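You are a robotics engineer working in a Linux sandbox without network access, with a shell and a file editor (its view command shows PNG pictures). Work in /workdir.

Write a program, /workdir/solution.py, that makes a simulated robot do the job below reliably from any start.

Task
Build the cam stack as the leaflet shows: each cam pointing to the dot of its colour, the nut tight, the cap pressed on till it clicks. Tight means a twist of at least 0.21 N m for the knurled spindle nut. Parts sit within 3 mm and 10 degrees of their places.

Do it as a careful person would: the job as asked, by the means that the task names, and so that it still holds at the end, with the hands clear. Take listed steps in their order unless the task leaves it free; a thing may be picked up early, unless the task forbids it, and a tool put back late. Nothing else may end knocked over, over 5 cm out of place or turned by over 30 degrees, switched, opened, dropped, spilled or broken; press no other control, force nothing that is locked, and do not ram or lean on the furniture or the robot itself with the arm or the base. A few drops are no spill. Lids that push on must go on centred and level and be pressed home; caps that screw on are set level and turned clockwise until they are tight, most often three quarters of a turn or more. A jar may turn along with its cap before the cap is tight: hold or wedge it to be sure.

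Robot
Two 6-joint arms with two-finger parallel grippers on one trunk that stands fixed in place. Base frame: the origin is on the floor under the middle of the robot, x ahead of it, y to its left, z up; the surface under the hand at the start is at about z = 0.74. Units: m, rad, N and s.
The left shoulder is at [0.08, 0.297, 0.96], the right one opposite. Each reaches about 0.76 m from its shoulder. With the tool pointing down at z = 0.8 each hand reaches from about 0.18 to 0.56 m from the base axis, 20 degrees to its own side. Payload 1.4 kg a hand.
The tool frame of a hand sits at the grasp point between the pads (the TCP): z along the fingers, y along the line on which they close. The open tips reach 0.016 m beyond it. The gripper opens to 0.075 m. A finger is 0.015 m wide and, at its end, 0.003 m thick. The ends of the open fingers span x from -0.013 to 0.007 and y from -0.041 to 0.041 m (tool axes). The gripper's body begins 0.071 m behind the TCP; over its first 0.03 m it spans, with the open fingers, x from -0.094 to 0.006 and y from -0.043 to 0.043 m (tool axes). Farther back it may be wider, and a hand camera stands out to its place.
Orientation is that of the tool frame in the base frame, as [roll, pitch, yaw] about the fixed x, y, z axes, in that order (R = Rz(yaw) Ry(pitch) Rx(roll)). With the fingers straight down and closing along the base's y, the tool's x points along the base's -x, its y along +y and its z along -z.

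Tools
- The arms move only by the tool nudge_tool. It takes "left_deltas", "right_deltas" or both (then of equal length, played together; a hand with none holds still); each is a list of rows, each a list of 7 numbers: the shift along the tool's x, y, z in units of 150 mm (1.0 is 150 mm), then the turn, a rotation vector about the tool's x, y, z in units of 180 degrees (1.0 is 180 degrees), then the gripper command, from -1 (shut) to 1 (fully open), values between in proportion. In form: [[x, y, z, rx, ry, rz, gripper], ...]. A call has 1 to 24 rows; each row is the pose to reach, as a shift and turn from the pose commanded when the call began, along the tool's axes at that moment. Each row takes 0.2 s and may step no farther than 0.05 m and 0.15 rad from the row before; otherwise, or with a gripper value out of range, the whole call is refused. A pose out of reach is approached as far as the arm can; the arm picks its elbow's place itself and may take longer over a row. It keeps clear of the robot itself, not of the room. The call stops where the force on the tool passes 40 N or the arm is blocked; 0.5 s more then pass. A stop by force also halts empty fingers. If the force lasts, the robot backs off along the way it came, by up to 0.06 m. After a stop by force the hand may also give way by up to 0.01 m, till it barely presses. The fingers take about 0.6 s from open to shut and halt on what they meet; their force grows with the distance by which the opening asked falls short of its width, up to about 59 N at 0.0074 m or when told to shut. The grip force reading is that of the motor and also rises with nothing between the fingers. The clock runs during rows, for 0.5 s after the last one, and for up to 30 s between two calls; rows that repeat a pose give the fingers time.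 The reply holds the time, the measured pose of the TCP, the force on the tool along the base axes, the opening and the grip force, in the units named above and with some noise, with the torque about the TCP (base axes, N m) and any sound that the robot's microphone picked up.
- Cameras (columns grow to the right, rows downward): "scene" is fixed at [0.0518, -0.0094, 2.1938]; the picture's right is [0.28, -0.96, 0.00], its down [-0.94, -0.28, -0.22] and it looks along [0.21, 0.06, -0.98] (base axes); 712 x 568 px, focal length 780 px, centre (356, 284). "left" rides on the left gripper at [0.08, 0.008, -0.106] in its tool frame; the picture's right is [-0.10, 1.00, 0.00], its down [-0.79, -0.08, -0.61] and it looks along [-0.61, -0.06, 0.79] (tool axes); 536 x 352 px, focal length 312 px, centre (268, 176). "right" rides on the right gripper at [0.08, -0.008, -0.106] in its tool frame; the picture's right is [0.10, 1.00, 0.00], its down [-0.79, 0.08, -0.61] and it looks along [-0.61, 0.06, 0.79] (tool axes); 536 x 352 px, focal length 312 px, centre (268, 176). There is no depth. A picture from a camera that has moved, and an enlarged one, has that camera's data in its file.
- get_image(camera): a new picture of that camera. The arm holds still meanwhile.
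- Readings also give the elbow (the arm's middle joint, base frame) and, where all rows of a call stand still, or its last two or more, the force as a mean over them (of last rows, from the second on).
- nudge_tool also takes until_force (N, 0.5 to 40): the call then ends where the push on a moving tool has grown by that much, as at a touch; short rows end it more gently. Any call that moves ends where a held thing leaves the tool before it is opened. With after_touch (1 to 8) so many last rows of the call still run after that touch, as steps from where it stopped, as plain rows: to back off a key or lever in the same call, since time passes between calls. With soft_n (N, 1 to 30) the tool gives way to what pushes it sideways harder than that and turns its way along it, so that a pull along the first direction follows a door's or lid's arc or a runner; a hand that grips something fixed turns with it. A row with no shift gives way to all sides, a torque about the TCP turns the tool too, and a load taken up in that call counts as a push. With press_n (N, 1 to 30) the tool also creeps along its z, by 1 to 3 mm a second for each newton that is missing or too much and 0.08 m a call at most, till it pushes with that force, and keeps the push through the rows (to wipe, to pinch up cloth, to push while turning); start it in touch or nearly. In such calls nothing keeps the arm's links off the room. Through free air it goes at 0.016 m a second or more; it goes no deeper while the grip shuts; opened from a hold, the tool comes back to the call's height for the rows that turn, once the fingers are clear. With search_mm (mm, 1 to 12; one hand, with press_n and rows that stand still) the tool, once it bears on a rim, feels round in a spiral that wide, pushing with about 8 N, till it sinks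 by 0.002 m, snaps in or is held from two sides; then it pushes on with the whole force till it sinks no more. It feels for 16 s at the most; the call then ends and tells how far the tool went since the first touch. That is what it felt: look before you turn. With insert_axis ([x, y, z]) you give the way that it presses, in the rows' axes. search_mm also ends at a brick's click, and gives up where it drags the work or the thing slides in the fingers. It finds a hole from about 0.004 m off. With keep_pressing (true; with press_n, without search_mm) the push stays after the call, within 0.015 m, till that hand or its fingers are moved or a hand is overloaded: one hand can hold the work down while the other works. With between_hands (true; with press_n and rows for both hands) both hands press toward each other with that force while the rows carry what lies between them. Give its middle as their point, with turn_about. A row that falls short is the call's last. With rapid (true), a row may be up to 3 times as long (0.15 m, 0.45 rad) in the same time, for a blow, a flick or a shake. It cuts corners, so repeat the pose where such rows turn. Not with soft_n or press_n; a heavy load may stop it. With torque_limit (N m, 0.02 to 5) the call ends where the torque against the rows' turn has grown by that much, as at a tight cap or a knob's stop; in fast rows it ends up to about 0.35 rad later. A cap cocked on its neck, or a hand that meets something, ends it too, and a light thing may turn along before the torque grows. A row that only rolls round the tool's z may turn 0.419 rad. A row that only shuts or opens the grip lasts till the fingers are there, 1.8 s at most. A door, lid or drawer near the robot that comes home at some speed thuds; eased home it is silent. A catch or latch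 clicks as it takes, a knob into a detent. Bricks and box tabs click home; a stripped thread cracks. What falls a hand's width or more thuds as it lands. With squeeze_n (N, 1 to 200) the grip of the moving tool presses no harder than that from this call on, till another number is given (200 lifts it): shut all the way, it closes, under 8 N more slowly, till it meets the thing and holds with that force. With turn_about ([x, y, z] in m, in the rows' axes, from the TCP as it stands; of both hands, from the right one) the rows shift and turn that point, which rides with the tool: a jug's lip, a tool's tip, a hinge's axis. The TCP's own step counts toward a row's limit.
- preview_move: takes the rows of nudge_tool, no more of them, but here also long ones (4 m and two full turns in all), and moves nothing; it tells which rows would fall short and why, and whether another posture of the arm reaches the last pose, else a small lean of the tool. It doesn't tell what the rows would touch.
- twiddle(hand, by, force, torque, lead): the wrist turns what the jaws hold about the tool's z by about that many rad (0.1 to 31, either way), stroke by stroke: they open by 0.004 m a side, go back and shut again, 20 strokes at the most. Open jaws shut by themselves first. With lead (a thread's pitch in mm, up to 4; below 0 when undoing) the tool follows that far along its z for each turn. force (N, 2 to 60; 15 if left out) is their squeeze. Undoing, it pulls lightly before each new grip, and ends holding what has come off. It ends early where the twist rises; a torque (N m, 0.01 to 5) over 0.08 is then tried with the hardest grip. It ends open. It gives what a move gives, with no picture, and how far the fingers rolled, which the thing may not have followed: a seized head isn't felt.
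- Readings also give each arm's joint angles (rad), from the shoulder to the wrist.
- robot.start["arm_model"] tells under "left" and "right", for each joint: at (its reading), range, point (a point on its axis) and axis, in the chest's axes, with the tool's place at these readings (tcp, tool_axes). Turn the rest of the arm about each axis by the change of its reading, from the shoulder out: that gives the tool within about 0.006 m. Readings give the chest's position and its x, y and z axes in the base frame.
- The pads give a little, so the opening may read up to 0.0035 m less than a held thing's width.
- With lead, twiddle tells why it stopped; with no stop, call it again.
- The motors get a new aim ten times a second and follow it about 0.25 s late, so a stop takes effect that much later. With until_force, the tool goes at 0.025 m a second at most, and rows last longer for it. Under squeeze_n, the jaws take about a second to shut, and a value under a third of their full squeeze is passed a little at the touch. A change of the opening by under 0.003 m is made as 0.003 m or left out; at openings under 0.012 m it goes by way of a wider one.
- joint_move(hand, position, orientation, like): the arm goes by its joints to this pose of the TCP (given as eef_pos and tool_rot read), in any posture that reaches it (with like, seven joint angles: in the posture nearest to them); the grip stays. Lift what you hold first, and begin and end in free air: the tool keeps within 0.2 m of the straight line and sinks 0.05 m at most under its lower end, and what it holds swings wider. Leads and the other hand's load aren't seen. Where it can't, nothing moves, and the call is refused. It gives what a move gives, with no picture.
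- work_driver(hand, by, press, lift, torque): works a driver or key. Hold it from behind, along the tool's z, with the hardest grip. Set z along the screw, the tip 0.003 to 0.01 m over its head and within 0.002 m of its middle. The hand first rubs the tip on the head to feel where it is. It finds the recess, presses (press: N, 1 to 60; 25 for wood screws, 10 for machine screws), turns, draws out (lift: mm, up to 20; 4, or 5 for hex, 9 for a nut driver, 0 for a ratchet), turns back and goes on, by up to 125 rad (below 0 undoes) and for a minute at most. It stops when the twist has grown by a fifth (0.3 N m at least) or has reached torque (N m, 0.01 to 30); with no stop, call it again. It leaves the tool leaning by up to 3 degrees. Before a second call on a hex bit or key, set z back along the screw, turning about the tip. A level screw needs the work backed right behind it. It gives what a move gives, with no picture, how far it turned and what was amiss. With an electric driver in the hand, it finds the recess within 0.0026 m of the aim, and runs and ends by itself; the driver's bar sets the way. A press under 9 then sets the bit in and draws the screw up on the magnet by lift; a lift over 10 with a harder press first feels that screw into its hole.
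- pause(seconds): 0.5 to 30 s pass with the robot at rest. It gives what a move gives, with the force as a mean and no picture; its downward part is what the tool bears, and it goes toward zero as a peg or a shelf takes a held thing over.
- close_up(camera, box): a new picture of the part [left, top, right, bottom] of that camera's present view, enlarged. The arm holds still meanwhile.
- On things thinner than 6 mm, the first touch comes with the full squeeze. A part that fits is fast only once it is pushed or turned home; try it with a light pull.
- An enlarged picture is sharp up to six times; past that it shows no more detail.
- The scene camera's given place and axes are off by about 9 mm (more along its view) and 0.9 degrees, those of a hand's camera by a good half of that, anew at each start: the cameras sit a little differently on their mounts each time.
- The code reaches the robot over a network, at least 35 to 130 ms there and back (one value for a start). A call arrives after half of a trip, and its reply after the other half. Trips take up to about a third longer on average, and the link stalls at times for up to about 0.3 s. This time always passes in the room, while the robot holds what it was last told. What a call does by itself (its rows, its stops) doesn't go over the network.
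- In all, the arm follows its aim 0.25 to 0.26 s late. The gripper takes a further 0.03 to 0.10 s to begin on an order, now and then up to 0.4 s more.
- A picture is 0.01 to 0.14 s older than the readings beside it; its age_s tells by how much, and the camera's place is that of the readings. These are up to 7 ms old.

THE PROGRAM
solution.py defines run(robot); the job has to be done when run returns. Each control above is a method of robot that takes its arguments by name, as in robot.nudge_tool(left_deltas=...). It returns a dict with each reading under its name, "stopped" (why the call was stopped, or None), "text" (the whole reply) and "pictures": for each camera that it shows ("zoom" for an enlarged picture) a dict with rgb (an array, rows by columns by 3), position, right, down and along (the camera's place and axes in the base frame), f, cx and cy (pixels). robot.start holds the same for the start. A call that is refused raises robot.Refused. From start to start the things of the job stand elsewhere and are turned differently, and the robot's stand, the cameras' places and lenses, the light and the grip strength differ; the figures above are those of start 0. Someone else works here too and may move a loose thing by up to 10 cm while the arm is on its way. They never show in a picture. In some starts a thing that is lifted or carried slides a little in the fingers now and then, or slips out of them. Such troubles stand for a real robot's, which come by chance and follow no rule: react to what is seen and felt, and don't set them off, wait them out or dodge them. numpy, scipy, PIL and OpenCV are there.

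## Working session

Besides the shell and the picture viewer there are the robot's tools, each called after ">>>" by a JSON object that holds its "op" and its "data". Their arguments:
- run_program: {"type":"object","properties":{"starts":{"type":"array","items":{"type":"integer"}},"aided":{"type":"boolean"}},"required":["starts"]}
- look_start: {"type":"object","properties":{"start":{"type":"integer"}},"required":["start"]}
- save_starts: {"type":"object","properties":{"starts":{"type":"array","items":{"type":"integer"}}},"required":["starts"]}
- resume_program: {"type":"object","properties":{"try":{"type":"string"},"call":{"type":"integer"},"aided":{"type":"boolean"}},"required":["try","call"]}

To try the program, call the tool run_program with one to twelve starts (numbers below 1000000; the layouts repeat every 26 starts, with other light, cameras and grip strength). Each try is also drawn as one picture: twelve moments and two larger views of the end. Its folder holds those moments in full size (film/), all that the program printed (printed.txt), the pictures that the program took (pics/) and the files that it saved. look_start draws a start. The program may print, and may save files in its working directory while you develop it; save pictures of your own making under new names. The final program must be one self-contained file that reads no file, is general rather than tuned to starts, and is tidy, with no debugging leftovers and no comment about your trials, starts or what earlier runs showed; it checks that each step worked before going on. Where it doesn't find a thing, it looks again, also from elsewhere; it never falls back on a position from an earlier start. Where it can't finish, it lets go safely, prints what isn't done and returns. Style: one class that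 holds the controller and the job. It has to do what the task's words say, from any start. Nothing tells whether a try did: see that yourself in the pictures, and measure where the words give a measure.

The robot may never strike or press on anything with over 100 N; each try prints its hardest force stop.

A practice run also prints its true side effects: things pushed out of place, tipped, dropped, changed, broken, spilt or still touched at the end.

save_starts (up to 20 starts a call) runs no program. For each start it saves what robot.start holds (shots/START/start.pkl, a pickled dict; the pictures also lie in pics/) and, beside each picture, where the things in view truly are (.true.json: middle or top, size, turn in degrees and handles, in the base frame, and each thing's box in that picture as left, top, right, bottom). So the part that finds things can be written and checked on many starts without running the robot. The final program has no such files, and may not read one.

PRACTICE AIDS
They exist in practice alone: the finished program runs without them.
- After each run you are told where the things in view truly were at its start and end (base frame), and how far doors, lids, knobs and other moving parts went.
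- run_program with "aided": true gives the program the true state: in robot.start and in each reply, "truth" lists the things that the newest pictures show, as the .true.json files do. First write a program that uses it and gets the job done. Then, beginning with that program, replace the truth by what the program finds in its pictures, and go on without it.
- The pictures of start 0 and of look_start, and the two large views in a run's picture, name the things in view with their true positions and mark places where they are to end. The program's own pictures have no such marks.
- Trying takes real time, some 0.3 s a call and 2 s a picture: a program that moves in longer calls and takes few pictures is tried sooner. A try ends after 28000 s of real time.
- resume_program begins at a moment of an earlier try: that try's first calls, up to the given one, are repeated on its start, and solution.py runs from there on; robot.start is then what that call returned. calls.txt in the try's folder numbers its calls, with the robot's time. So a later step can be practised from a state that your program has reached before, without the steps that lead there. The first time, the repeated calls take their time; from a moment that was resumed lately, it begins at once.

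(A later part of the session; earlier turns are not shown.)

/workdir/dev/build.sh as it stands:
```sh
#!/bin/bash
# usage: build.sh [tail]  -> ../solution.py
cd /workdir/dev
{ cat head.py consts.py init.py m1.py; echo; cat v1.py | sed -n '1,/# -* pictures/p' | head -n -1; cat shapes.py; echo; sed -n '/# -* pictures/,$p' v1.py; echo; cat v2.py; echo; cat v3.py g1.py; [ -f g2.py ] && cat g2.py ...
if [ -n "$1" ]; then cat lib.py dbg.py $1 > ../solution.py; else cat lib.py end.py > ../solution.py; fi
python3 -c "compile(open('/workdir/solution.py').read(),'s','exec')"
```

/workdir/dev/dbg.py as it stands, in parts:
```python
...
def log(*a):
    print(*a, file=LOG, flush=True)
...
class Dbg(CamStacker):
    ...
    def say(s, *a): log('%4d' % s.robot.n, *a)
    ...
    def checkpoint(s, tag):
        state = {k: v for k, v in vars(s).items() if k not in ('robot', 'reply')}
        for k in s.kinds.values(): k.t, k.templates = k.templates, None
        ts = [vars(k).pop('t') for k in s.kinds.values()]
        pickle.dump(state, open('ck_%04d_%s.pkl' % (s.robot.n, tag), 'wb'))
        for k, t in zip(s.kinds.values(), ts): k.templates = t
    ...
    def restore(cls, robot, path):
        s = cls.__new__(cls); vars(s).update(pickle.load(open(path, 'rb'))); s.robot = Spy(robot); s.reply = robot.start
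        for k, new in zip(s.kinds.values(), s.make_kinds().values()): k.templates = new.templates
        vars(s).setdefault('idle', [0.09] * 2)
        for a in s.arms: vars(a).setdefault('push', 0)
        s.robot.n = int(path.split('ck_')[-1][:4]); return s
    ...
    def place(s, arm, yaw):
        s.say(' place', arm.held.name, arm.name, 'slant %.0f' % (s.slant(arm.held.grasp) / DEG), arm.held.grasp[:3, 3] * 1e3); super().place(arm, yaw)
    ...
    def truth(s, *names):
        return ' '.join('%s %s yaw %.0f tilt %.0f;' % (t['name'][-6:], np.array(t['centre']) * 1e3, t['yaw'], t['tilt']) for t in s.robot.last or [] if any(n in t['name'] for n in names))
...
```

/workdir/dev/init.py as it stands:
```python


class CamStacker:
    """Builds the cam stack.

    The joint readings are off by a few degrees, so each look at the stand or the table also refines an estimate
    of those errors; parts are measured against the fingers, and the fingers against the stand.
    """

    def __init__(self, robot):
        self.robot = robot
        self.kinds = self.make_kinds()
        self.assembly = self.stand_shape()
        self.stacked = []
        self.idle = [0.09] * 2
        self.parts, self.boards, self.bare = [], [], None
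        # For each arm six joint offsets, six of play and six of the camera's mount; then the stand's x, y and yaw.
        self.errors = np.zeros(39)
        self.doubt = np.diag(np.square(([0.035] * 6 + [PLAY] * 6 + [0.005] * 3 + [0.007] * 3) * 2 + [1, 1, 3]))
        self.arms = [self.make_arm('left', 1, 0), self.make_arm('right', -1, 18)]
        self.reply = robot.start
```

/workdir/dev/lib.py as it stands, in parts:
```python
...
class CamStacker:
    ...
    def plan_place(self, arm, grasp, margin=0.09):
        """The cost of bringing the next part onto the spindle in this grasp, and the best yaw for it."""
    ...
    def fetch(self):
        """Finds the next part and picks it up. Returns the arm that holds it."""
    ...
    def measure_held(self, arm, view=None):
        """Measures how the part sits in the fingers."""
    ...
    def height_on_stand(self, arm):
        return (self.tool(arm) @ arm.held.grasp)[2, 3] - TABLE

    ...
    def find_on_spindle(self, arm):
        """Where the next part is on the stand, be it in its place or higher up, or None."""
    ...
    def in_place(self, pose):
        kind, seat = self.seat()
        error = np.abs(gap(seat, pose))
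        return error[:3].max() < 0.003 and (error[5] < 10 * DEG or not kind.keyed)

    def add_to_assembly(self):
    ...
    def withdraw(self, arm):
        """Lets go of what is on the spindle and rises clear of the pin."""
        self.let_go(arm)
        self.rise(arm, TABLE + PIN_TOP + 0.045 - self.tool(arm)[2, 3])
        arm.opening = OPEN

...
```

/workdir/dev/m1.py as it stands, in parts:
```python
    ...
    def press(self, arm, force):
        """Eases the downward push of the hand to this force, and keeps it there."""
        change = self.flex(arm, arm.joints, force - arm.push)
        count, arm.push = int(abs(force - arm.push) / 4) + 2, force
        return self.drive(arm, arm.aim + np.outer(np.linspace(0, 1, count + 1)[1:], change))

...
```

```bash
cd /workdir/dev && cat v3.py dbg.py s2.py s4.py
```

```text
    # ------------------------------------------------------------- calibration

    @property
    def stand(self):
        return frame([*self.errors[-3:-1], TABLE], rot_z(self.errors[-1]))

    def forget(self, indices, spread):
        """Lets these errors be found anew."""
        self.doubt[indices, :] = self.doubt[:, indices] = 0
        self.doubt[indices, indices] = np.square(spread)

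    def loosen(self, arm, turned):
        """What is known of the joints' play fades as they turn."""
        play, kept = arm.slot[6:12], np.exp(-turned)
        self.errors[play] *= kept
        self.doubt[play, :] *= kept
        self.doubt[:, play] *= kept
        self.doubt[play, play] += (1 - kept ** 2) * PLAY ** 2

    def sensitivity(self, view, place, target):
        """How the errors shift a thing seen at the place against the stand, the table or the fingers."""
        arm = view.arm
        tool, axes, points = self.chain(arm, view.joints + self.bias(arm))
        rates = np.zeros((6, len(self.errors)))
        rates[:3, arm.slot[12:15]] = tool[:3, :3]
        rates[:, arm.slot[15:]] = self.rates(tool[:3, :3].T, view.pose[:3, 3], place)
        if target != 'fingers':
            rates[:, arm.slot[:12]] = np.tile(self.rates(axes, points, place), 2)
        if target == 'stand':
            rates[[0, 1, 5], [-3, -2, -1]] = -1
        return rates

    def learn(self, views, found, target, expected=None, loose=np.zeros(6)):
        """Updates the arm's errors from a fit whose true pose is known but for the loose directions."""
        view = views[0]
        local = inverse(view.pose) @ found.pose
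        sight = np.r_[found.pose[:3, 3] - view.pose[:3, 3], 0, 0, 0]
        noise = np.linalg.inv(found.info + np.eye(6)) + np.diag(FIT_NOISE ** 2 + loose ** 2) + np.outer(sight, sight) * 0.004 ** 2
        before = self.errors.copy()
        for _ in range(3):
            seen = self.refresh(view).pose @ local
            rates = self.sensitivity(view, seen[:3, 3], target)
            surprise = gap(self.stand if target == 'stand' else expected, seen) + rates @ (self.errors - before)
            weight = np.linalg.inv(rates @ self.doubt @ rates.T + noise)
            gain = self.doubt @ rates.T @ weight
            self.errors = before + gain @ surprise
        agrees = surprise @ weight @ surprise < 50
        if agrees:
            self.doubt = self.doubt - gain @ rates @ self.doubt
            self.doubt = (self.doubt + self.doubt.T) / 2
        else:
            self.errors = before
        for view in views:
            found.pose = self.refresh(view).pose @ local
        return agrees

    def refresh(self, view):
        view.pose = self.tool(view.arm, view.joints) @ self.lens(view.arm)
        return view

    def look(self, arm, points=None, pad=12):
        """A new picture from the hand, enlarged around the points if any are given."""
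        if points is None:
            picture = self.robot.get_image(camera=arm.name)['pictures'][arm.name]
        else:
            arm.camera.pose, size = self.tool(arm) @ self.lens(arm), arm.camera.size
            pixels = np.clip(self.project(arm.camera, points), 0, size)
            half = np.clip((np.ptp(pixels, axis=0) / 2 + pad) / size, 0.1, 0.5).max() * size
            middle = np.clip((pixels.min(axis=0) + pixels.max(axis=0)) / 2, half, size - half)
            box = np.rint(np.r_[middle - half, middle + half]).astype(int).tolist()
            picture = self.robot.close_up(camera=arm.name, box=box)['pictures']['zoom']
        self.sharpen(arm, self.read_camera(picture) @ inverse(arm.mount))
        view = self.make_view(picture, None)
        view.arm, view.joints, view.width = arm, arm.joints, arm.width
        self.mask_hand(self.refresh(view))
        if points is None:
            tints = self.chroma(view.smooth)[view.free & (view.smooth.mean(axis=2) > 60)]
            tints = tints[(tints[:, 1] > 0.09) & (np.abs(tints[:, 0]) < 0.4)]
            if len(tints) > 5000:
                arm.cast = np.median(tints, axis=0) - TABLE_TINT
        return view

    def mask_hand(self, view):
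        """Marks the pixels that the hand itself covers."""
        root = np.array([[7.2, 27, -52], [7.2, 27, -75], [7.2, 0.3, -75], [-70, 0.3, -55]]) * MM
        faces = [np.r_[root[1::-1], FINGER[:7], root[2:3]], np.r_[root[2:3], FINGER[6:], root[3:]]]
        faces = [(face + [0, view.width / 2, 0]) * [1, side, 1] for face in faces for side in (1, -1)]
        faces.append(np.array([[8, 60, -60], [8, -60, -60], [8, -60, -85], [8, 60, -85]]) * MM)
        mask = np.zeros(view.free.shape, np.uint8)
        for face in faces:
            corners = np.rint(self.project(view, apply(self.tool(view.arm, view.joints), face))).astype(np.int32)
            cv2.fillPoly(mask, [corners], 1)
            cv2.polylines(mask, [corners], True, 1, int(view.f / 80) + 2)
        view.free = mask == 0

    def calibrate_camera(self, arm, views):
        """Finds where the camera sits on the hand from the open fingers' outline, which all the views share."""
        last, shape = self.refresh(views[-1]), self.finger_shape()
        picture = dict(rgb=np.mean([view.rgb for view in views], axis=0), f=last.f, cx=last.centre[0] + 0.5, cy=last.centre[1] + 0.5)
        blend, tool = self.make_view(picture, last.pose), self.tool(arm, last.joints)
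        blend.arm, blend.joints = arm, last.joints
        maps, options = self.edge_maps(blend.rgb), []
        for offset in itertools.product(np.arange(-15, 16, 5) * MM, repeat=3):
            pose = tool @ frame(offset)
            scores = self.slide(maps, *self.outline(blend, shape, pose, np.arange(len(shape.points)))[:2], 7)
            shift = np.array(np.unravel_index(scores.argmax(), scores.shape))[::-1] - 7
            options.append((scores.max(), moved(pose, np.r_[blend.pose[:3, :2] @ shift * 0.125 / blend.f, 0, 0, 0])))
        belief = np.diag([0.008 ** -2] * 3 + [0.01 ** -2] * 3)
        found = self.fit([blend], shape, max(options, key=lambda option: option[0])[1], (5, 4, 3, 2, 1.5, 1.2), prior=(tool, belief))
        if found.score < 0.5 or not self.learn([blend], found, 'fingers', tool):
            raise Trouble('the %s camera does not show its fingers' % arm.name)
        for view in views:
            self.mask_hand(self.refresh(view))

    # ---------------------------------------------------------------- the stand

    @staticmethod
    def chroma(colours):
        level = np.log(colours + 8)
        return np.stack([0.866 * (level[..., 0] - level[..., 2]), level[..., 1] - (level[..., 0] + level[..., 2]) / 2], axis=-1)

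    def from_above(self, view, image, places, height):
        """The image's values at places on a level plane; zero where the view doesn't show them."""
        pixels = self.project(view, np.dstack([places, np.full(places.shape[:2], height)])).astype(np.float32)
        return cv2.remap((image * view.free).astype(np.float32), np.clip(pixels, -9, 9999), None, cv2.INTER_LINEAR)

    def spot_stand(self, view):
        """Looks all over a view for the stand's ring of dots."""
        places = np.dstack(np.mgrid[0.15:0.8:CELL / 2, -0.45:0.45:CELL / 2])
        tint = self.chroma(view.smooth) - view.arm.cast
        maps = []
        for name in DOTS:
            if name == 'white':
                like = 0.5 * np.log(view.smooth.min(axis=2) + 8) - 1.9
            else:
                turned = tint @ rot_z(HUES[name])[:2, :2]
                like = turned[..., 0] - 2 * np.abs(turned[..., 1])
            like = self.from_above(view, np.maximum(like, 0), places, TABLE + DECK)
            maps.append(np.maximum(cv2.GaussianBlur(like, (0, 0), 2) - 1.3 * cv2.blur(like, (13, 13)), 0))
        wide = [cv2.dilate(level / (level + 0.05), np.ones((4, 4))) for level in maps]
        options = []
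        for yaw in np.arange(0, 360, 8) * DEG:
            offsets = np.rint(DOT_PLACES @ rot_z(yaw).T / (CELL / 2)).astype(int)[:, :2]
            total = sum(np.roll(level, -offset, (0, 1)) for level, offset in zip(wide, offsets))[30:-30, 30:-30]
            options.append((total.max(), np.unravel_index(total.argmax(), total.shape) + offsets + 30))
        total, cells = max(options, key=lambda option: option[0])
        if total < 2:
            return None
        spots, weights = [], []
        for level, (row, column) in zip(maps, cells):
            window = np.s_[row - 5:row + 6, column - 5:column + 6]
            spots.append(np.average(places[window].reshape(-1, 2), axis=0, weights=level[window].ravel() ** 2 + 1e-12) @ [1, 1j])
            weights.append(level[window].max() / (level[window].max() + 0.05) + 1e-3)
        turn, centre = np.polyfit(DOT_PLACES[:, :2] @ [1, 1j], spots, 1, w=np.square(weights))
        deck = view.pose[:3, 3] + ([centre.real, centre.imag, TABLE + DECK] - view.pose[:3, 3]) / abs(turn)
        pose = frame(deck - DECK * UP, rot_z(np.angle(turn)))
        return self.fit([view], self.assembly, pose, (5, 5, 4, 3, 2, 1.5), self.carried(view.arm), (pose, 4 * ROUGH_PRIOR))

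    def carried(self, arm):
        return [] if arm.held is None else [(arm.held.kind.shape, self.tool(arm) @ arm.held.grasp)]

    def look_at_stand(self, arm, pose):
        rim = [[x * STAND_RADIUS, y * STAND_RADIUS, DECK] for x, y in ((1, 0), (0, 1), (-1, 0), (0, -1))]
        return self.look(arm, apply(pose, rim + [[0, 0, PIN_TOP + 0.005]]))

    def track_stand(self, views, pose=None):
        """Fits the stand near where it is thought to be and learns from it. Tells whether it was there."""
        rates = self.sensitivity(views[0], self.stand[:3, 3], 'stand')
        belief = np.linalg.inv(4 * (rates @ self.doubt @ rates.T + np.diag(FIT_NOISE ** 2)))
        prior = (self.stand, belief) if pose is None else (pose, ROUGH_PRIOR)
        found = self.fit(views, self.assembly, prior[0], (8, 5, 3, 2, 1.5, 1.2), self.carried(views[0].arm), prior)
        if found.score < 0.42:
            return False
        if self.learn(views, found, 'stand'):
            return True
        errors, doubt = self.errors.copy(), self.doubt.copy()
        self.errors[-3:] = *found.pose[:2, 3], heading(found.pose[:3, 0])
        self.forget([-3, -2, -1], [0.05, 0.05, 0.3])
        if self.learn(views, found, 'stand'):
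            return True
        self.errors, self.doubt = errors, doubt
        return False

    def sight_stand(self, arm, view=None):
        """Searches the hand's whole view for the stand."""
        found = self.spot_stand(view or self.look(arm))
        return found is not None and found.score > 0.3 and self.track_stand([self.look_at_stand(arm, found.pose)], found.pose)

    # ---------------------------------------------------------------- the table

    def map_table(self, views):
        """Finds the boards, and which cells of the table are bare."""
        greens = [np.clip(((self.chroma(view.smooth) - view.arm.cast)[..., 1] - 0.09) / 0.04, -1, 1) for view in views]
        evidence = np.clip(sum(self.from_above(view, green, GRID, TABLE + BOARD[2]) for view, green in zip(views, greens)), -1, 1)
        lit = [view.smooth[..., 1] > 0.4 * np.median(view.smooth[..., 1][view.free & (green > 0)]) for view, green in zip(views, greens)]
        votes = np.array([self.from_above(view, np.where(shown, green, -1), GRID, TABLE) for view, green, shown in zip(views, greens, lit)])
        self.bare = np.where(votes > 0, 2 * votes, votes).sum(axis=0) > 0.5
        offsets = np.dstack(np.mgrid[-48:49, -48:49]) * CELL
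        yaws = np.arange(0, 180, 4) * DEG
        scores = []
        for yaw in yaws:
            outside = (np.abs(offsets @ rot_z(yaw)[:2, :2]) - BOARD[:2]).max(axis=2)
            border, inside = (outside > 0) & (outside < 0.025), outside < 0
            scores.append(cv2.filter2D(evidence, -1, border / border.sum() - inside / inside.sum(), borderType=cv2.BORDER_CONSTANT))
        scores, self.boards = np.array(scores), []
        while scores.max() > 1.0 and len(self.boards) < 2:
            k, row, column = np.unravel_index(scores.argmax(), scores.shape)
            pose = frame([*GRID[row, column], TABLE + BOARD[2]], rot_z(yaws[k]))
            belief = np.diag(np.array([0.02, 0.02, 1e-4, 1e-4, 1e-4, 0.1]) ** -2)
            self.boards.append(self.fit(views, self.board_shape(), pose, (6, 4, 3, 2), prior=(pose, belief)).pose)
            scores[:, np.linalg.norm(GRID - GRID[row, column], axis=2) < 0.18] = 0

    def silhouette(self, view, points, grow=0):
        mask = np.zeros(view.free.shape, np.uint8)
        hull = cv2.convexHull(np.rint(np.clip(self.project(view, points), -9999, 9999)).astype(np.int32))
        cv2.fillPoly(mask, [hull], 1)
        if grow:
            cv2.polylines(mask, [hull], True, int(grow > 0), 2 * abs(grow) + 1)
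        return mask > 0

    def blobs(self, view):
        """Spots that stand out from the table and the boards by their colour, or merely by being dark."""
        tint, light = self.chroma(view.smooth) - view.arm.cast, view.smooth.mean(axis=2)
        vivid = np.hypot(tint[..., 0] - 0.04, tint[..., 1] - np.clip(tint[..., 1], 0, 0.2)) > 0.11 + 3 / light
        on_board, near_board = np.zeros((2, *light.shape), bool)
        for board in self.boards:
            corners = apply(board, np.array(list(itertools.product((1, -1), repeat=3))) * BOARD)
            on_board |= self.silhouette(view, corners[::2], -3)
            near_board |= self.silhouette(view, corners, 3)
        free = view.free.copy()
        for share in np.arange(0, 1, 0.2):
            layer = self.assembly.points[np.abs(self.assembly.points[:, 2] / PIN_TOP - share - 0.1) < 0.12]
            free &= ~self.silhouette(view, apply(self.stand, layer), 3)
        bright, dark = np.zeros((2, *light.shape), bool)
        for region in (on_board & free, ~near_board & free):
            plain = (region & ~vivid).astype(np.float32)
            usual = cv2.blur(light * plain, (45, 45)) / (cv2.blur(plain, (45, 45)) + 1e-4)
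            bright |= region & (light > np.where(near_board | (tint[..., 1] > 0.07), 1.3, 1.0) * usual + 8)
            dark |= region & (light < 0.75 * usual - 2)
        ground = near_board | ((tint[..., 1] > 0.09) & ~vivid)
        whole = cv2.erode(view.free.astype(np.uint8), np.ones((5, 5)), borderValue=0) > 0
        spots = []
        for mask, merely_dark in (((vivid & free) | bright, False), (dark, True)):
            mask = cv2.morphologyEx(mask.astype(np.uint8), cv2.MORPH_CLOSE, np.ones((3, 3)))
            _, labels, stats, _ = cv2.connectedComponentsWithStats(mask)
            for k in np.flatnonzero(stats[1:, 4] > 12) + 1:
                left, top, width, height, area = stats[k]
                point = self.on_plane(view, [left + (width - 1) / 2, top + (height - 1) / 2], TABLE + 0.016)
                scale = (point - view.pose[:3, 3]) @ view.pose[:3, 2] / view.f
                box = np.s_[max(top - 7, 0):top + height + 7, max(left - 7, 0):left + width + 7]
                pixels, size = np.nonzero(labels == k), max(width, height) * scale
                if (0.009 < size < 0.1 and area * scale ** 2 > 25e-6 and whole[pixels].all()
                        and ground[box][(labels[box] != k) & free[box]].mean() > 0.6
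                        and min(np.linalg.norm(point[:2] - SHOULDER[:2] * [1, side]) for side in (1, -1)) < 0.7):
                    spots.append(Record(view=view, point=point, size=size, dark=merely_dark, pixels=pixels))
        return spots

    def support(self, place):
        """The height of the table or board at the place."""
        over = any((np.abs(apply(inverse(board), place)[:2]) < BOARD[:2]).all() for board in self.boards)
        return TABLE + 2 * BOARD[2] * over

    def set_down(self, view, kind, pose):
        """The pose shifted along the line of sight until the part rests on the table or on a board."""
        sight, lowest = unit(pose[:3, 3] - view.pose[:3, 3]), apply(pose, kind.shape.points)[:, 2].min()
        options = []
        for height in (TABLE, TABLE + 2 * BOARD[2]):
            shift = sight * (height - lowest) / min(sight[2], -0.1)
            options.append((np.linalg.norm(shift) + (self.support(pose[:3, 3] + shift) != height), shift))
        return moved(pose, np.r_[min(options, key=lambda option: option[0])[1], 0, 0, 0])

    def identify(self, view, point, names, slack, pixels=None):
        """A part near the point in the view, as each of the named kinds would best explain it."""
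        guesses = {}
        for name in names:
            kind = self.kinds[name]
            found = self.search(view, kind, point, slack)
            pose = self.set_down(view, kind, found.pose)
            afloat = np.linalg.norm(pose[:3, 3] - found.pose[:3, 3]) / np.linalg.norm(point - view.pose[:3, 3])
            covered = 1 if pixels is None else self.silhouette(view, apply(found.pose, kind.shape.points), 1)[pixels].mean()
            tint = self.tint_of(view, kind, found.pose)
            merit = found.merit * found.score * found.seen ** 2 * covered * np.exp(-(afloat / 0.2) ** 2) * self.colour_match(name, tint)
            guesses[name] = Record(kind=kind, pose=pose, merit=merit, tint=tint, found=found)
        best = max(guesses.values(), key=lambda guess: guess.merit * guess.kind.shape.span ** 0.25)
        return Record(**vars(best), guesses=guesses)

    @staticmethod
    def colour_match(name, tint):
        """How well a tint suits a colour of cam or a kind of part, from 0 to 1."""
        strength = np.linalg.norm(tint)
        if name in ('white', 'cap'):
            return 1 / (1 + (strength / 0.22) ** 4)
        if name in HUES:
            return np.exp(-(wrap(heading(tint) - HUES[name]) / (35 * DEG)) ** 2) / (1 + (0.2 / (strength + 1e-6)) ** 4)
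        return 1.0

    def tint_of(self, view, kind, pose):
        """The colour of the more vivid of the surfaces that a part shows."""
        points = kind.shape.points[self.visible(kind.shape, pose, view.pose[:3, 3])[0]]
        points = points[np.linalg.norm(points[:, :2], axis=1) > 0.9 * kind.radius] * [0.8, 0.8, 1]
        pixels = np.clip(np.rint(self.project(view, apply(pose, points))).astype(int), 0, view.size - 1)
        colours = view.smooth[pixels[:, 1], pixels[:, 0]]
        tints = self.chroma(colours[colours.max(axis=1) >= 0.6 * np.percentile(colours.max(axis=1), 80)]) - view.arm.cast
        strength = np.linalg.norm(tints, axis=1)
        return np.median(tints[strength >= np.percentile(strength, 30)], axis=0)

    @staticmethod
    def middle(part):
        return apply(part.pose, part.kind.shape.middle)

    def note_part(self, part):
        """Enters a part in the list, in place of whatever was thought to lie there."""
        self.parts = [other for other in self.parts if not self.overlap(part, other)] + [part]

    def overlap(self, part, other):
        return np.linalg.norm((self.middle(part) - self.middle(other))[:2]) < 0.75 * (part.kind.shape.span + other.kind.shape.span)

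    def list_parts(self, views):
        """Notes the loose parts that the views show, each from the view that shows it best."""
        spots = [spot for view in views for spot in self.blobs(view)]
        parts, kept = [], []
        for spot in sorted(spots, key=lambda spot: spot.dark + np.linalg.norm(spot.point - spot.view.pose[:3, 3]) - 2 * spot.size):
            sight = unit(spot.point - spot.view.pose[:3, 3])
            near = [part.merit for part in parts if np.linalg.norm(np.cross(self.middle(part) - spot.point, sight)) < part.kind.shape.span + 0.003]
            if sum(near) < (0.4 if spot.dark else 0.7):
                names = ['cap'] if spot.dark else ['ring', 'sleeve', 'nut'] + ['cam'] * int(spot.size > 0.022)
                parts.append(self.identify(spot.view, spot.point, names, 0.013 if spot.dark or spot.size > 0.06 else 0.008, spot.pixels))
        for part in sorted(parts, key=lambda part: -part.merit):
            if part.merit > 0.3 and not any(self.overlap(part, other) for other in kept):
                kept.append(part)
                self.note_part(part)

    def allot(self):
        """For each step that is still to do, the listed part that best suits it, or None."""
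        names = ORDER[len(self.stacked):]
        suits = np.zeros((len(names), len(self.parts)))
        for (row, name), (column, part) in itertools.product(enumerate(names), enumerate(self.parts)):
            guess = part.guesses.get('cam' if name in DOTS else name)
            if guess is not None:
                suits[row, column] = guess.merit * (self.colour_match(name, guess.tint) if name in DOTS else 1)
        allotted = [None] * len(names)
        for row, column in zip(*linear_sum_assignment(-suits)):
            if suits[row, column] > 0.2:
                allotted[row] = part = self.parts[column]
                vars(part).update(vars(part.guesses['cam' if names[row] in DOTS else names[row]]))
        return allotted


import pickle, time, traceback, functools
from PIL import Image
np.set_printoptions(precision=1, suppress=True, linewidth=200)
class Spy:
    def __init__(s, robot):
        s.r = robot; s.start = robot.start; s.Refused = robot.Refused; s.last = robot.start.get('truth'); s.n = 0; s.t = 0
    def __getattr__(s, name):
        def call(**k):
            r = getattr(s.r, name)(**k); s.n += 1; s.t = r.get('time', s.t)
            if r.get('truth'): s.last = r['truth']
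            if r.get('stopped'): log('  STOPPED', s.n, r['stopped'])
            for line in r.get('text', '').split('\n'):
                if 'out of reach' in line: log('  REACH', s.n, line[:200])
                if name == 'nudge_tool' and not line.startswith(('left', 'right', 'chest', 'time', 'stopped')): log('  TEXT', s.n, line[:150])
            return r
        return call
LOG = open('log.txt', 'w')
def log(*a):
    print(*a, file=LOG, flush=True)
def slim(view):
    return dict(rgb=view.rgb, f=view.f, centre=view.centre, pose=view.pose, free=np.packbits(view.free), arm=view.arm.name, joints=view.joints, cast=view.arm.cast)
def six(e):
    return '[%.1f %.1f %.1f|%.1f %.1f %.1f]' % (*(e[:3] * 1e3), *(e[3:] / DEG))
class Dbg(CamStacker):
    truths = []
    def say(s, *a): log('%4d' % s.robot.n, *a)
    def snap(s, view, items, tag, others=()):
        im = np.ascontiguousarray(view.rgb).astype(np.uint8).copy()
        for shape, pose in items:
            idx, rim = s.visible(shape, pose, view.pose[:3, 3], others)
            px, n, l, j, ins = s.outline(view, shape, pose, idx)
            for p, r in zip(px[ins], rim[ins]): cv2.circle(im, tuple(np.rint(p * 16).astype(int)), 8, (255, 0, 255) if r else (0, 255, 255), -1, cv2.LINE_AA, 4)
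        cv2.putText(im, '%d %s' % (s.robot.n, tag), (3, 14), 0, .5, (255, 255, 255))
        Image.fromarray(im).save('d%04d_%s.jpg' % (s.robot.n, tag.split()[0]), quality=85)
    def drive(s, arm, aims, **o):
        ok = super().drive(arm, aims, **o)
        if np.abs(arm.joints - aims[-1]).max() > 0.12: s.say('  ASTRAY', len(aims), (arm.joints - aims[-1]) / DEG, [l for l in s.reply['text'].split('\n') if not l.startswith(('left_', 'right_', 'chest'))])
        return ok
    def checkpoint(s, tag):
        state = {k: v for k, v in vars(s).items() if k not in ('robot', 'reply')}
        for k in s.kinds.values(): k.t, k.templates = k.templates, None
        ts = [vars(k).pop('t') for k in s.kinds.values()]
        pickle.dump(state, open('ck_%04d_%s.pkl' % (s.robot.n, tag), 'wb'))
        for k, t in zip(s.kinds.values(), ts): k.templates = t
    @classmethod
    def restore(cls, robot, path):
        s = cls.__new__(cls); vars(s).update(pickle.load(open(path, 'rb'))); s.robot = Spy(robot); s.reply = robot.start
        for k, new in zip(s.kinds.values(), s.make_kinds().values()): k.templates = new.templates
        vars(s).setdefault('idle', [0.09] * 2)
        for a in s.arms: vars(a).setdefault('push', 0)
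        s.robot.n = int(path.split('ck_')[-1][:4]); return s
    def add_part(s):
        s.checkpoint('%d' % len(s.stacked)); super().add_part()
    def bring_stand(s):
        s.checkpoint('drag'); super().bring_stand()
    def map_table(s, views):
        first = s.bare is None
        super().map_table(views)
        if first:
            pickle.dump(dict(views=[slim(v) for v in views], errors=s.errors, doubt=s.doubt, truths=s.truths, start=s.robot.start, joints=[a.joints for a in s.arms]), open('state.pkl', 'wb'))
    def look(s, arm, points=None, pad=12):
        v = super().look(arm, points, pad); s.truths.append(s.robot.last); return v
    def learn(s, views, found, target, expected=None, loose=np.zeros(6)):
        e = gap(found.pose, s.stand if target == 'stand' else expected)
        ok = super().learn(views, found, target, expected, loose)
        s.say('   learn', views[0].arm.name, target, '%.2f/%.2f' % (found.score, found.seen), six(e), '' if ok else 'REJECTED')
        if target == 'stand': s.snap(views[0], [(s.assembly, s.stand)] + s.carried(views[0].arm), 'stand %.2f' % found.score, s.carried(views[0].arm))
        return ok
    def track_stand(s, views, pose=None):
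        ok = super().track_stand(views, pose)
        if not ok: s.say('   track FAILED'); s.snap(views[0], [(s.assembly, s.stand)], 'trackfail')
        return ok
    def refit(s, view, kind, pose, prior=ROUGH_PRIOR):
        f = super().refit(view, kind, pose, prior)
        s.say('   refit', kind.name, '%.2f' % f.score, six(gap(f.pose, pose))); s.snap(view, [(kind.shape, f.pose)], 'refit %.2f' % f.score); return f
    def identify(s, view, point, names, slack, pixels=None):
        p = super().identify(view, point, names, slack, pixels)
        if pixels is None:
            s.say('  identify', ' '.join('%s %.2f' % (n, g.merit) for n, g in p.guesses.items()), (s.middle(p) - point) * 1e3, 'tilt %.0f' % (np.arccos(p.pose[2, 2]) / DEG))
            s.snap(view, [(p.kind.shape, p.found.pose)] + [(s.board_shape(), b) for b in s.boards], 'ident %s %.2f' % (p.kind.name, p.merit))
        return p
    def pick(s, part, plan):
        s.say(' pick', part.kind.name, plan.arm.name, 'cost %.1f tilt %.0f' % (plan.cost, np.arcsin(-plan.pose[2, 0]) / DEG), part.pose[:3, 3] * 1e3)
        ok = super().pick(part, plan); s.say(' picked', ok, 'width %.1f' % (plan.arm.width * 1e3), plan.arm.held.grasp[:3, 3] * 1e3 if ok else ''); return ok
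    def stage(s, arm):
        s.say(' stage'); super().stage(arm)
    def tow(s, arm, goal, *a):
        s.say(' tow', arm.name, s.stand[:2, 3] * 1e3, goal * 1e3); super().tow(arm, goal, *a); s.say(' towed', s.stand[:2, 3] * 1e3)
    def place(s, arm, yaw):
        s.say(' place', arm.held.name, arm.name, 'slant %.0f' % (s.slant(arm.held.grasp) / DEG), arm.held.grasp[:3, 3] * 1e3); super().place(arm, yaw)
    def line_up(s, arm, *a):
        n = s.robot.n; pose = super().line_up(arm, *a); g = arm.held.grasp
        s.say('  lined', s.robot.n - n, six(gap(s.tool(arm) @ g, pose @ g))); return pose
    def slide_to(s, arm, pose, height):
        h = super().slide_to(arm, pose, height); g = arm.held.grasp; e = gap(s.tool(arm) @ g, pose @ g); e[2] = h - height
        s.say('  slid to %.1f' % (height * 1e3), six(e), 'F', s.reply[arm.name + '_wrist_force'][2]); return h
    def sight_height(s, arm, heights):
        fit = s.fit; last = []
        s.fit = lambda *a, **k: (last.append((a, fit(*a, **k))), last[-1][1])[1]
        try: pose = super().sight_height(arm, heights)
        finally: del s.fit
        a, f = max(last, key=lambda x: x[1].score); s.say('ON SPINDLE' if pose is not None else 'NOT ON SPINDLE', ORDER[len(s.stacked)], '%.2f' % f.score, six(gap(inverse(s.stand) @ f.pose, s.seat()[1])))
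        s.snap(a[0][0], [(a[1], f.pose)], 'seat %.2f' % f.score, [(s.assembly, s.stand)]); return pose
    def swivel(s, arm, height, swing, free=False):
        t = super().swivel(arm, height, swing, free)
        if not free: s.say('  swivel %.0f twist %.2f push %.0f/%.0f' % (swing / DEG, t, arm.push, s.reply[arm.name + '_wrist_force'][2]), six(gap(s.tool(arm), s.upright(arm, height, swing))))
        return t
    def tighten(s, arm, height):
        t = super().tighten(arm, height); s.say('TIGHTENED %.2f idle %.2f' % (t, np.median(s.idle))); return t
    def truth(s, *names):
        return ' '.join('%s %s yaw %.0f tilt %.0f;' % (t['name'][-6:], np.array(t['centre']) * 1e3, t['yaw'], t['tilt']) for t in s.robot.last or [] if any(n in t['name'] for n in names))
    verbose = False
    def follow(s, arm, path, pace=0.035, free=True, **o):
        j0, lag = arm.joints.copy(), arm.aim - arm.joints
        ok = super().follow(arm, path, pace, free, **o)
        if s.verbose: s.say('      ask', np.rint((path[-1] - j0) * 1e3).astype(int), 'err', np.rint((arm.joints - path[-1]) * 1e3).astype(int), 'lag0', np.rint(lag * 1e3).astype(int))
        return ok
def run(robot):
    t0 = time.time()
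    J = Dbg(Spy(robot))
    try:
        J.survey()
        J.bring_stand()
        while len(J.stacked) < 11: J.add_part()
    except Exception:
        print(traceback.format_exc()[-700:])
    print('stacked', len(J.stacked), 'real %.0f' % (time.time() - t0))
def run(robot):
    J = Dbg.restore(robot, '/workdir/runs/033_start6/ck_0593_held.pkl')
    arm = J.arms[1]; rng = np.random.default_rng(0)
    cost, yaw = J.plan_place(arm, arm.held.grasp, 0.06); g = arm.held.grasp
    J.travel(arm, J.solve(arm, J.over_stand(g, yaw, 0.2)))
    allowed = np.array([0.0007, 0.0007, 0.0018, 0.02, 0.02, 0.015])
    for k in range(25):
        off = rng.normal(0, 1, 6) * [.002, .002, 0, .01, .01, .02]
        J.glide(arm, moved(J.over_stand(g, yaw, 0.208), off), 0.01)
        n = J.robot.n; t = J.over_stand(g, yaw, 0.198)
        J.glide(arm, t, 0.01); e0 = six(gap(J.tool(arm) @ g, t @ g))
        ok = J.trim(arm, t, g[:3, 3], allowed, 8); e1 = six(gap(J.tool(arm) @ g, t @ g)); n = J.robot.n - n - 1
        t = J.over_stand(g, yaw, 0.192); J.glide(arm, t, 0.006, free=False)
        log(e0, ok, n, e1, six(gap(J.tool(arm) @ g, t @ g)))
```

```bash
cd /workdir/dev && cat > s4.py <<'EOF'
def run(robot):
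    J = Dbg.restore(robot, '/workdir/runs/033_start6/ck_0593_held.pkl'); J.verbose = False
    try:
        arm = J.arms[1]
        cost, yaw = J.plan_place(arm, arm.held.grasp, 0.06)
        J.place(arm, yaw); J.withdraw(arm)
        pose = J.find_on_spindle(arm)
        log(J.in_place(pose), J.truth('sleeve'))
        J.add_to_assembly()
        arm = J.fetch(); J.measure_held(arm); J.checkpoint('cap')
        cost, yaw = J.plan_place(arm, arm.held.grasp, 0.06); log(cost)
        J.place(arm, yaw); J.checkpoint('capon')
        for f in (5, 10, 15, 20, 25, 30):
            J.press(arm, f); J.say(f, J.height_on_stand(arm) * 1e3, J.reply[arm.name + '_wrist_force'])
        J.press(arm, 0)
        J.withdraw(arm)
        J.find_on_spindle(arm); log(J.truth('cap'))
    except Exception:
        print(traceback.format_exc()[-700:])
EOF
./build.sh s4.py; ls ../runs/033_start6/ | grep ck_
```

```text
ck_0593_held.pkl
```

>>> {"op": "resume_program", "data": {"try": "033_start6", "call": 593, "aided": true}}

```text
start 6: the program ran to its end; ended at 1121 s after 47 calls; force stops 0; side effects: none; picture: runs/035_start6/film.png
truly, at the start (base frame, m): spindle stand middle [0.522, -0.103, 0.826], turned 68.0 degrees; red cam middle [0.553, 0.272, 0.762], turned 72.0 degrees; brass spacer ring middle [0.457, -0.216, 0.762], turned -137.0 degrees; white cam middle [0.486, 0.198, 0.762], turned 138.0 degrees; brass spacer ring middle [0.374, -0.286, 0.744], turned -106.0 degrees; green cam middle [0.414, 0.179, 0.762], turned -120.0 degrees; brass spacer ring middle [0.402, -0.469, 0.744], turned 73.0 degrees; yellow cam middle [0.561, 0.182, 0.762], turned 21.0 degrees; brass spacer ring middle [0.627, -0.244, 0.744], turned 94.0 degrees; blue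 cam middle [0.551, 0.356, 0.762], turned 47.0 degrees; brass spacer ring middle [0.427, -0.421, 0.762], turned -36.0 degrees; orange cam middle [0.373, 0.313, 0.744], turned 59.0 degrees; bronze bearing sleeve middle [0.452, -0.367, 0.765], turned 9.0 degrees; knurled spindle nut middle [0.55, -0.351, 0.765], turned -90.0 degrees; black spindle cap middle [0.518, -0.434, 0.769], turned -146.0 degrees; black parts board middle [0.51, -0.32, 0.749], turned -90.0 degrees
truly, at the end (base frame, m): spindle stand middle [0.376, 0.001, 0.826], turned 64.0 degrees; red cam middle [0.383, 0.001, 0.768], turned 4.0 degrees; white cam middle [0.373, 0.006, 0.786], turned 124.0 degrees; green cam middle [0.374, -0.005, 0.804], turned -116.0 degrees; yellow cam middle [0.38, 0.007, 0.822], turned 63.0 degrees; blue cam middle [0.38, -0.005, 0.84], turned -60.0 degrees; orange cam middle [0.37, 0.001, 0.858], turned -180.0 degrees; bronze bearing sleeve middle [0.377, 0.001, 0.885], turned 18.0 degrees; knurled spindle nut middle [0.376, 0.001, 0.87], turned -62.0 degrees; black spindle cap middle [0.376, 0.001, 0.907], turned -79.0 degrees; black parts board middle [0.505, 0.263, 0.749], turned -87.0 degrees; black parts board middle [0.51, -0.32, 0.749], turned -90.0 degrees; cam stack leaflet middle [0.777, 0.023, 0.873], turned -90.0 degrees
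```

```bash
cd /workdir/runs/035_start6 && cut -c1-170 log.txt; cat printed.txt | tail -5
```

```text
 593  place sleeve right slant 9 [ 0.3 -0.2 11.6]
 595    refit sleeve 0.79 [0.1 0.2 -0.3|-0.2 -0.1 0.8]
 595    learn right stand 0.60/0.47 [1.6 1.1 1.2|0.5 -0.5 -0.2] 
 598   lined 4 [0.1 -0.5 -0.3|0.4 0.1 0.6]
 599   slid to 170.0 [-0.5 1.3 1.2|0.0 0.0 0.1] F 2.6
 600   slid to 145.6 [0.6 -0.9 0.1|0.3 -0.0 -0.3] F 3.1
 605    learn right stand 0.64/1.00 [-1.8 -0.6 0.9|-0.0 -0.0 -0.6] 
 606 ON SPINDLE sleeve 0.67 [-0.2 0.2 -0.0|0.1 0.3 0.0]
True sleeve [377.   1. 885.] yaw 18 tilt 0;
 608   identify cam 0.24 ring 0.37 sleeve 0.34 nut 0.40 cap 0.50 [-1.3  0.3  0.4] tilt 3
 608    learn right table 0.59/1.00 [0.0 0.0 -4.3|0.0 0.0 0.0] 
 609  pick cap right cost 0.7 tilt 11 [ 501.5 -450.8  769.5]
 611    refit cap 0.45 [0.0 -0.6 -0.3|1.3 1.3 -1.6]
 611    learn right table 0.45/1.00 [0.0 0.0 -0.4|0.0 0.0 0.0] 
 619  picked True width 28.5 [ 2.8  0.  12.6]
 620    refit cap 0.58 [1.7 -0.6 -1.4|-1.5 -3.6 -0.0]
0.29770636347171525
 620  place cap right slant 11 [ 1.3  0.1 14.2]
 622    refit cap 0.62 [0.1 0.2 -0.2|0.4 -0.2 -0.5]
 622    learn right stand 0.61/0.50 [2.2 1.4 1.8|0.4 -0.4 -0.1] 
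 625   lined 4 [-0.5 0.4 -1.1|0.1 0.0 -1.6]
 626   slid to 174.0 [0.5 1.2 -2.0|0.2 -0.1 -0.0] F 1.9
 627   slid to 163.6 [0.9 1.1 3.8|0.4 -0.6 -0.1] F 5.5
 628 5 166.4303341847463 [3.3, 3.3, 8.6]
  TEXT 629 heard: snap
 629 10 164.75173808099953 [1.6, 2.3, 10.2]
 630 15 163.66385905070757 [-1.7, -0.5, 13.7]
 631 20 162.68441996370865 [2.0, 2.4, 21.2]
 632   ASTRAY 3 [ 0.1 -7.6 -4.5 -0.4 -0.3  0. ] ['time: 1111.0', "right joints allow a turn about the tool's z of: [2.094, -2.094]"]
 632 25 161.68419965021886 [-3.0, -3.0, 23.4]
 633   ASTRAY 3 [ 0.1 -8.7 -5.1 -0.4 -0.3  0. ] ['time: 1112.3', "right joints allow a turn about the tool's z of: [2.094, -2.094]"]
 633 30 157.71095059503725 [0.2, 0.3, 28.3]
 639    learn right stand 0.60/1.00 [-0.8 -1.5 -0.0|-0.0 0.1 -0.7] 
 640 ON SPINDLE cap 0.47 [-0.2 0.0 4.2|-0.1 -0.1 -0.1]
le cap [376.   1. 907.] yaw -79 tilt 0;
```

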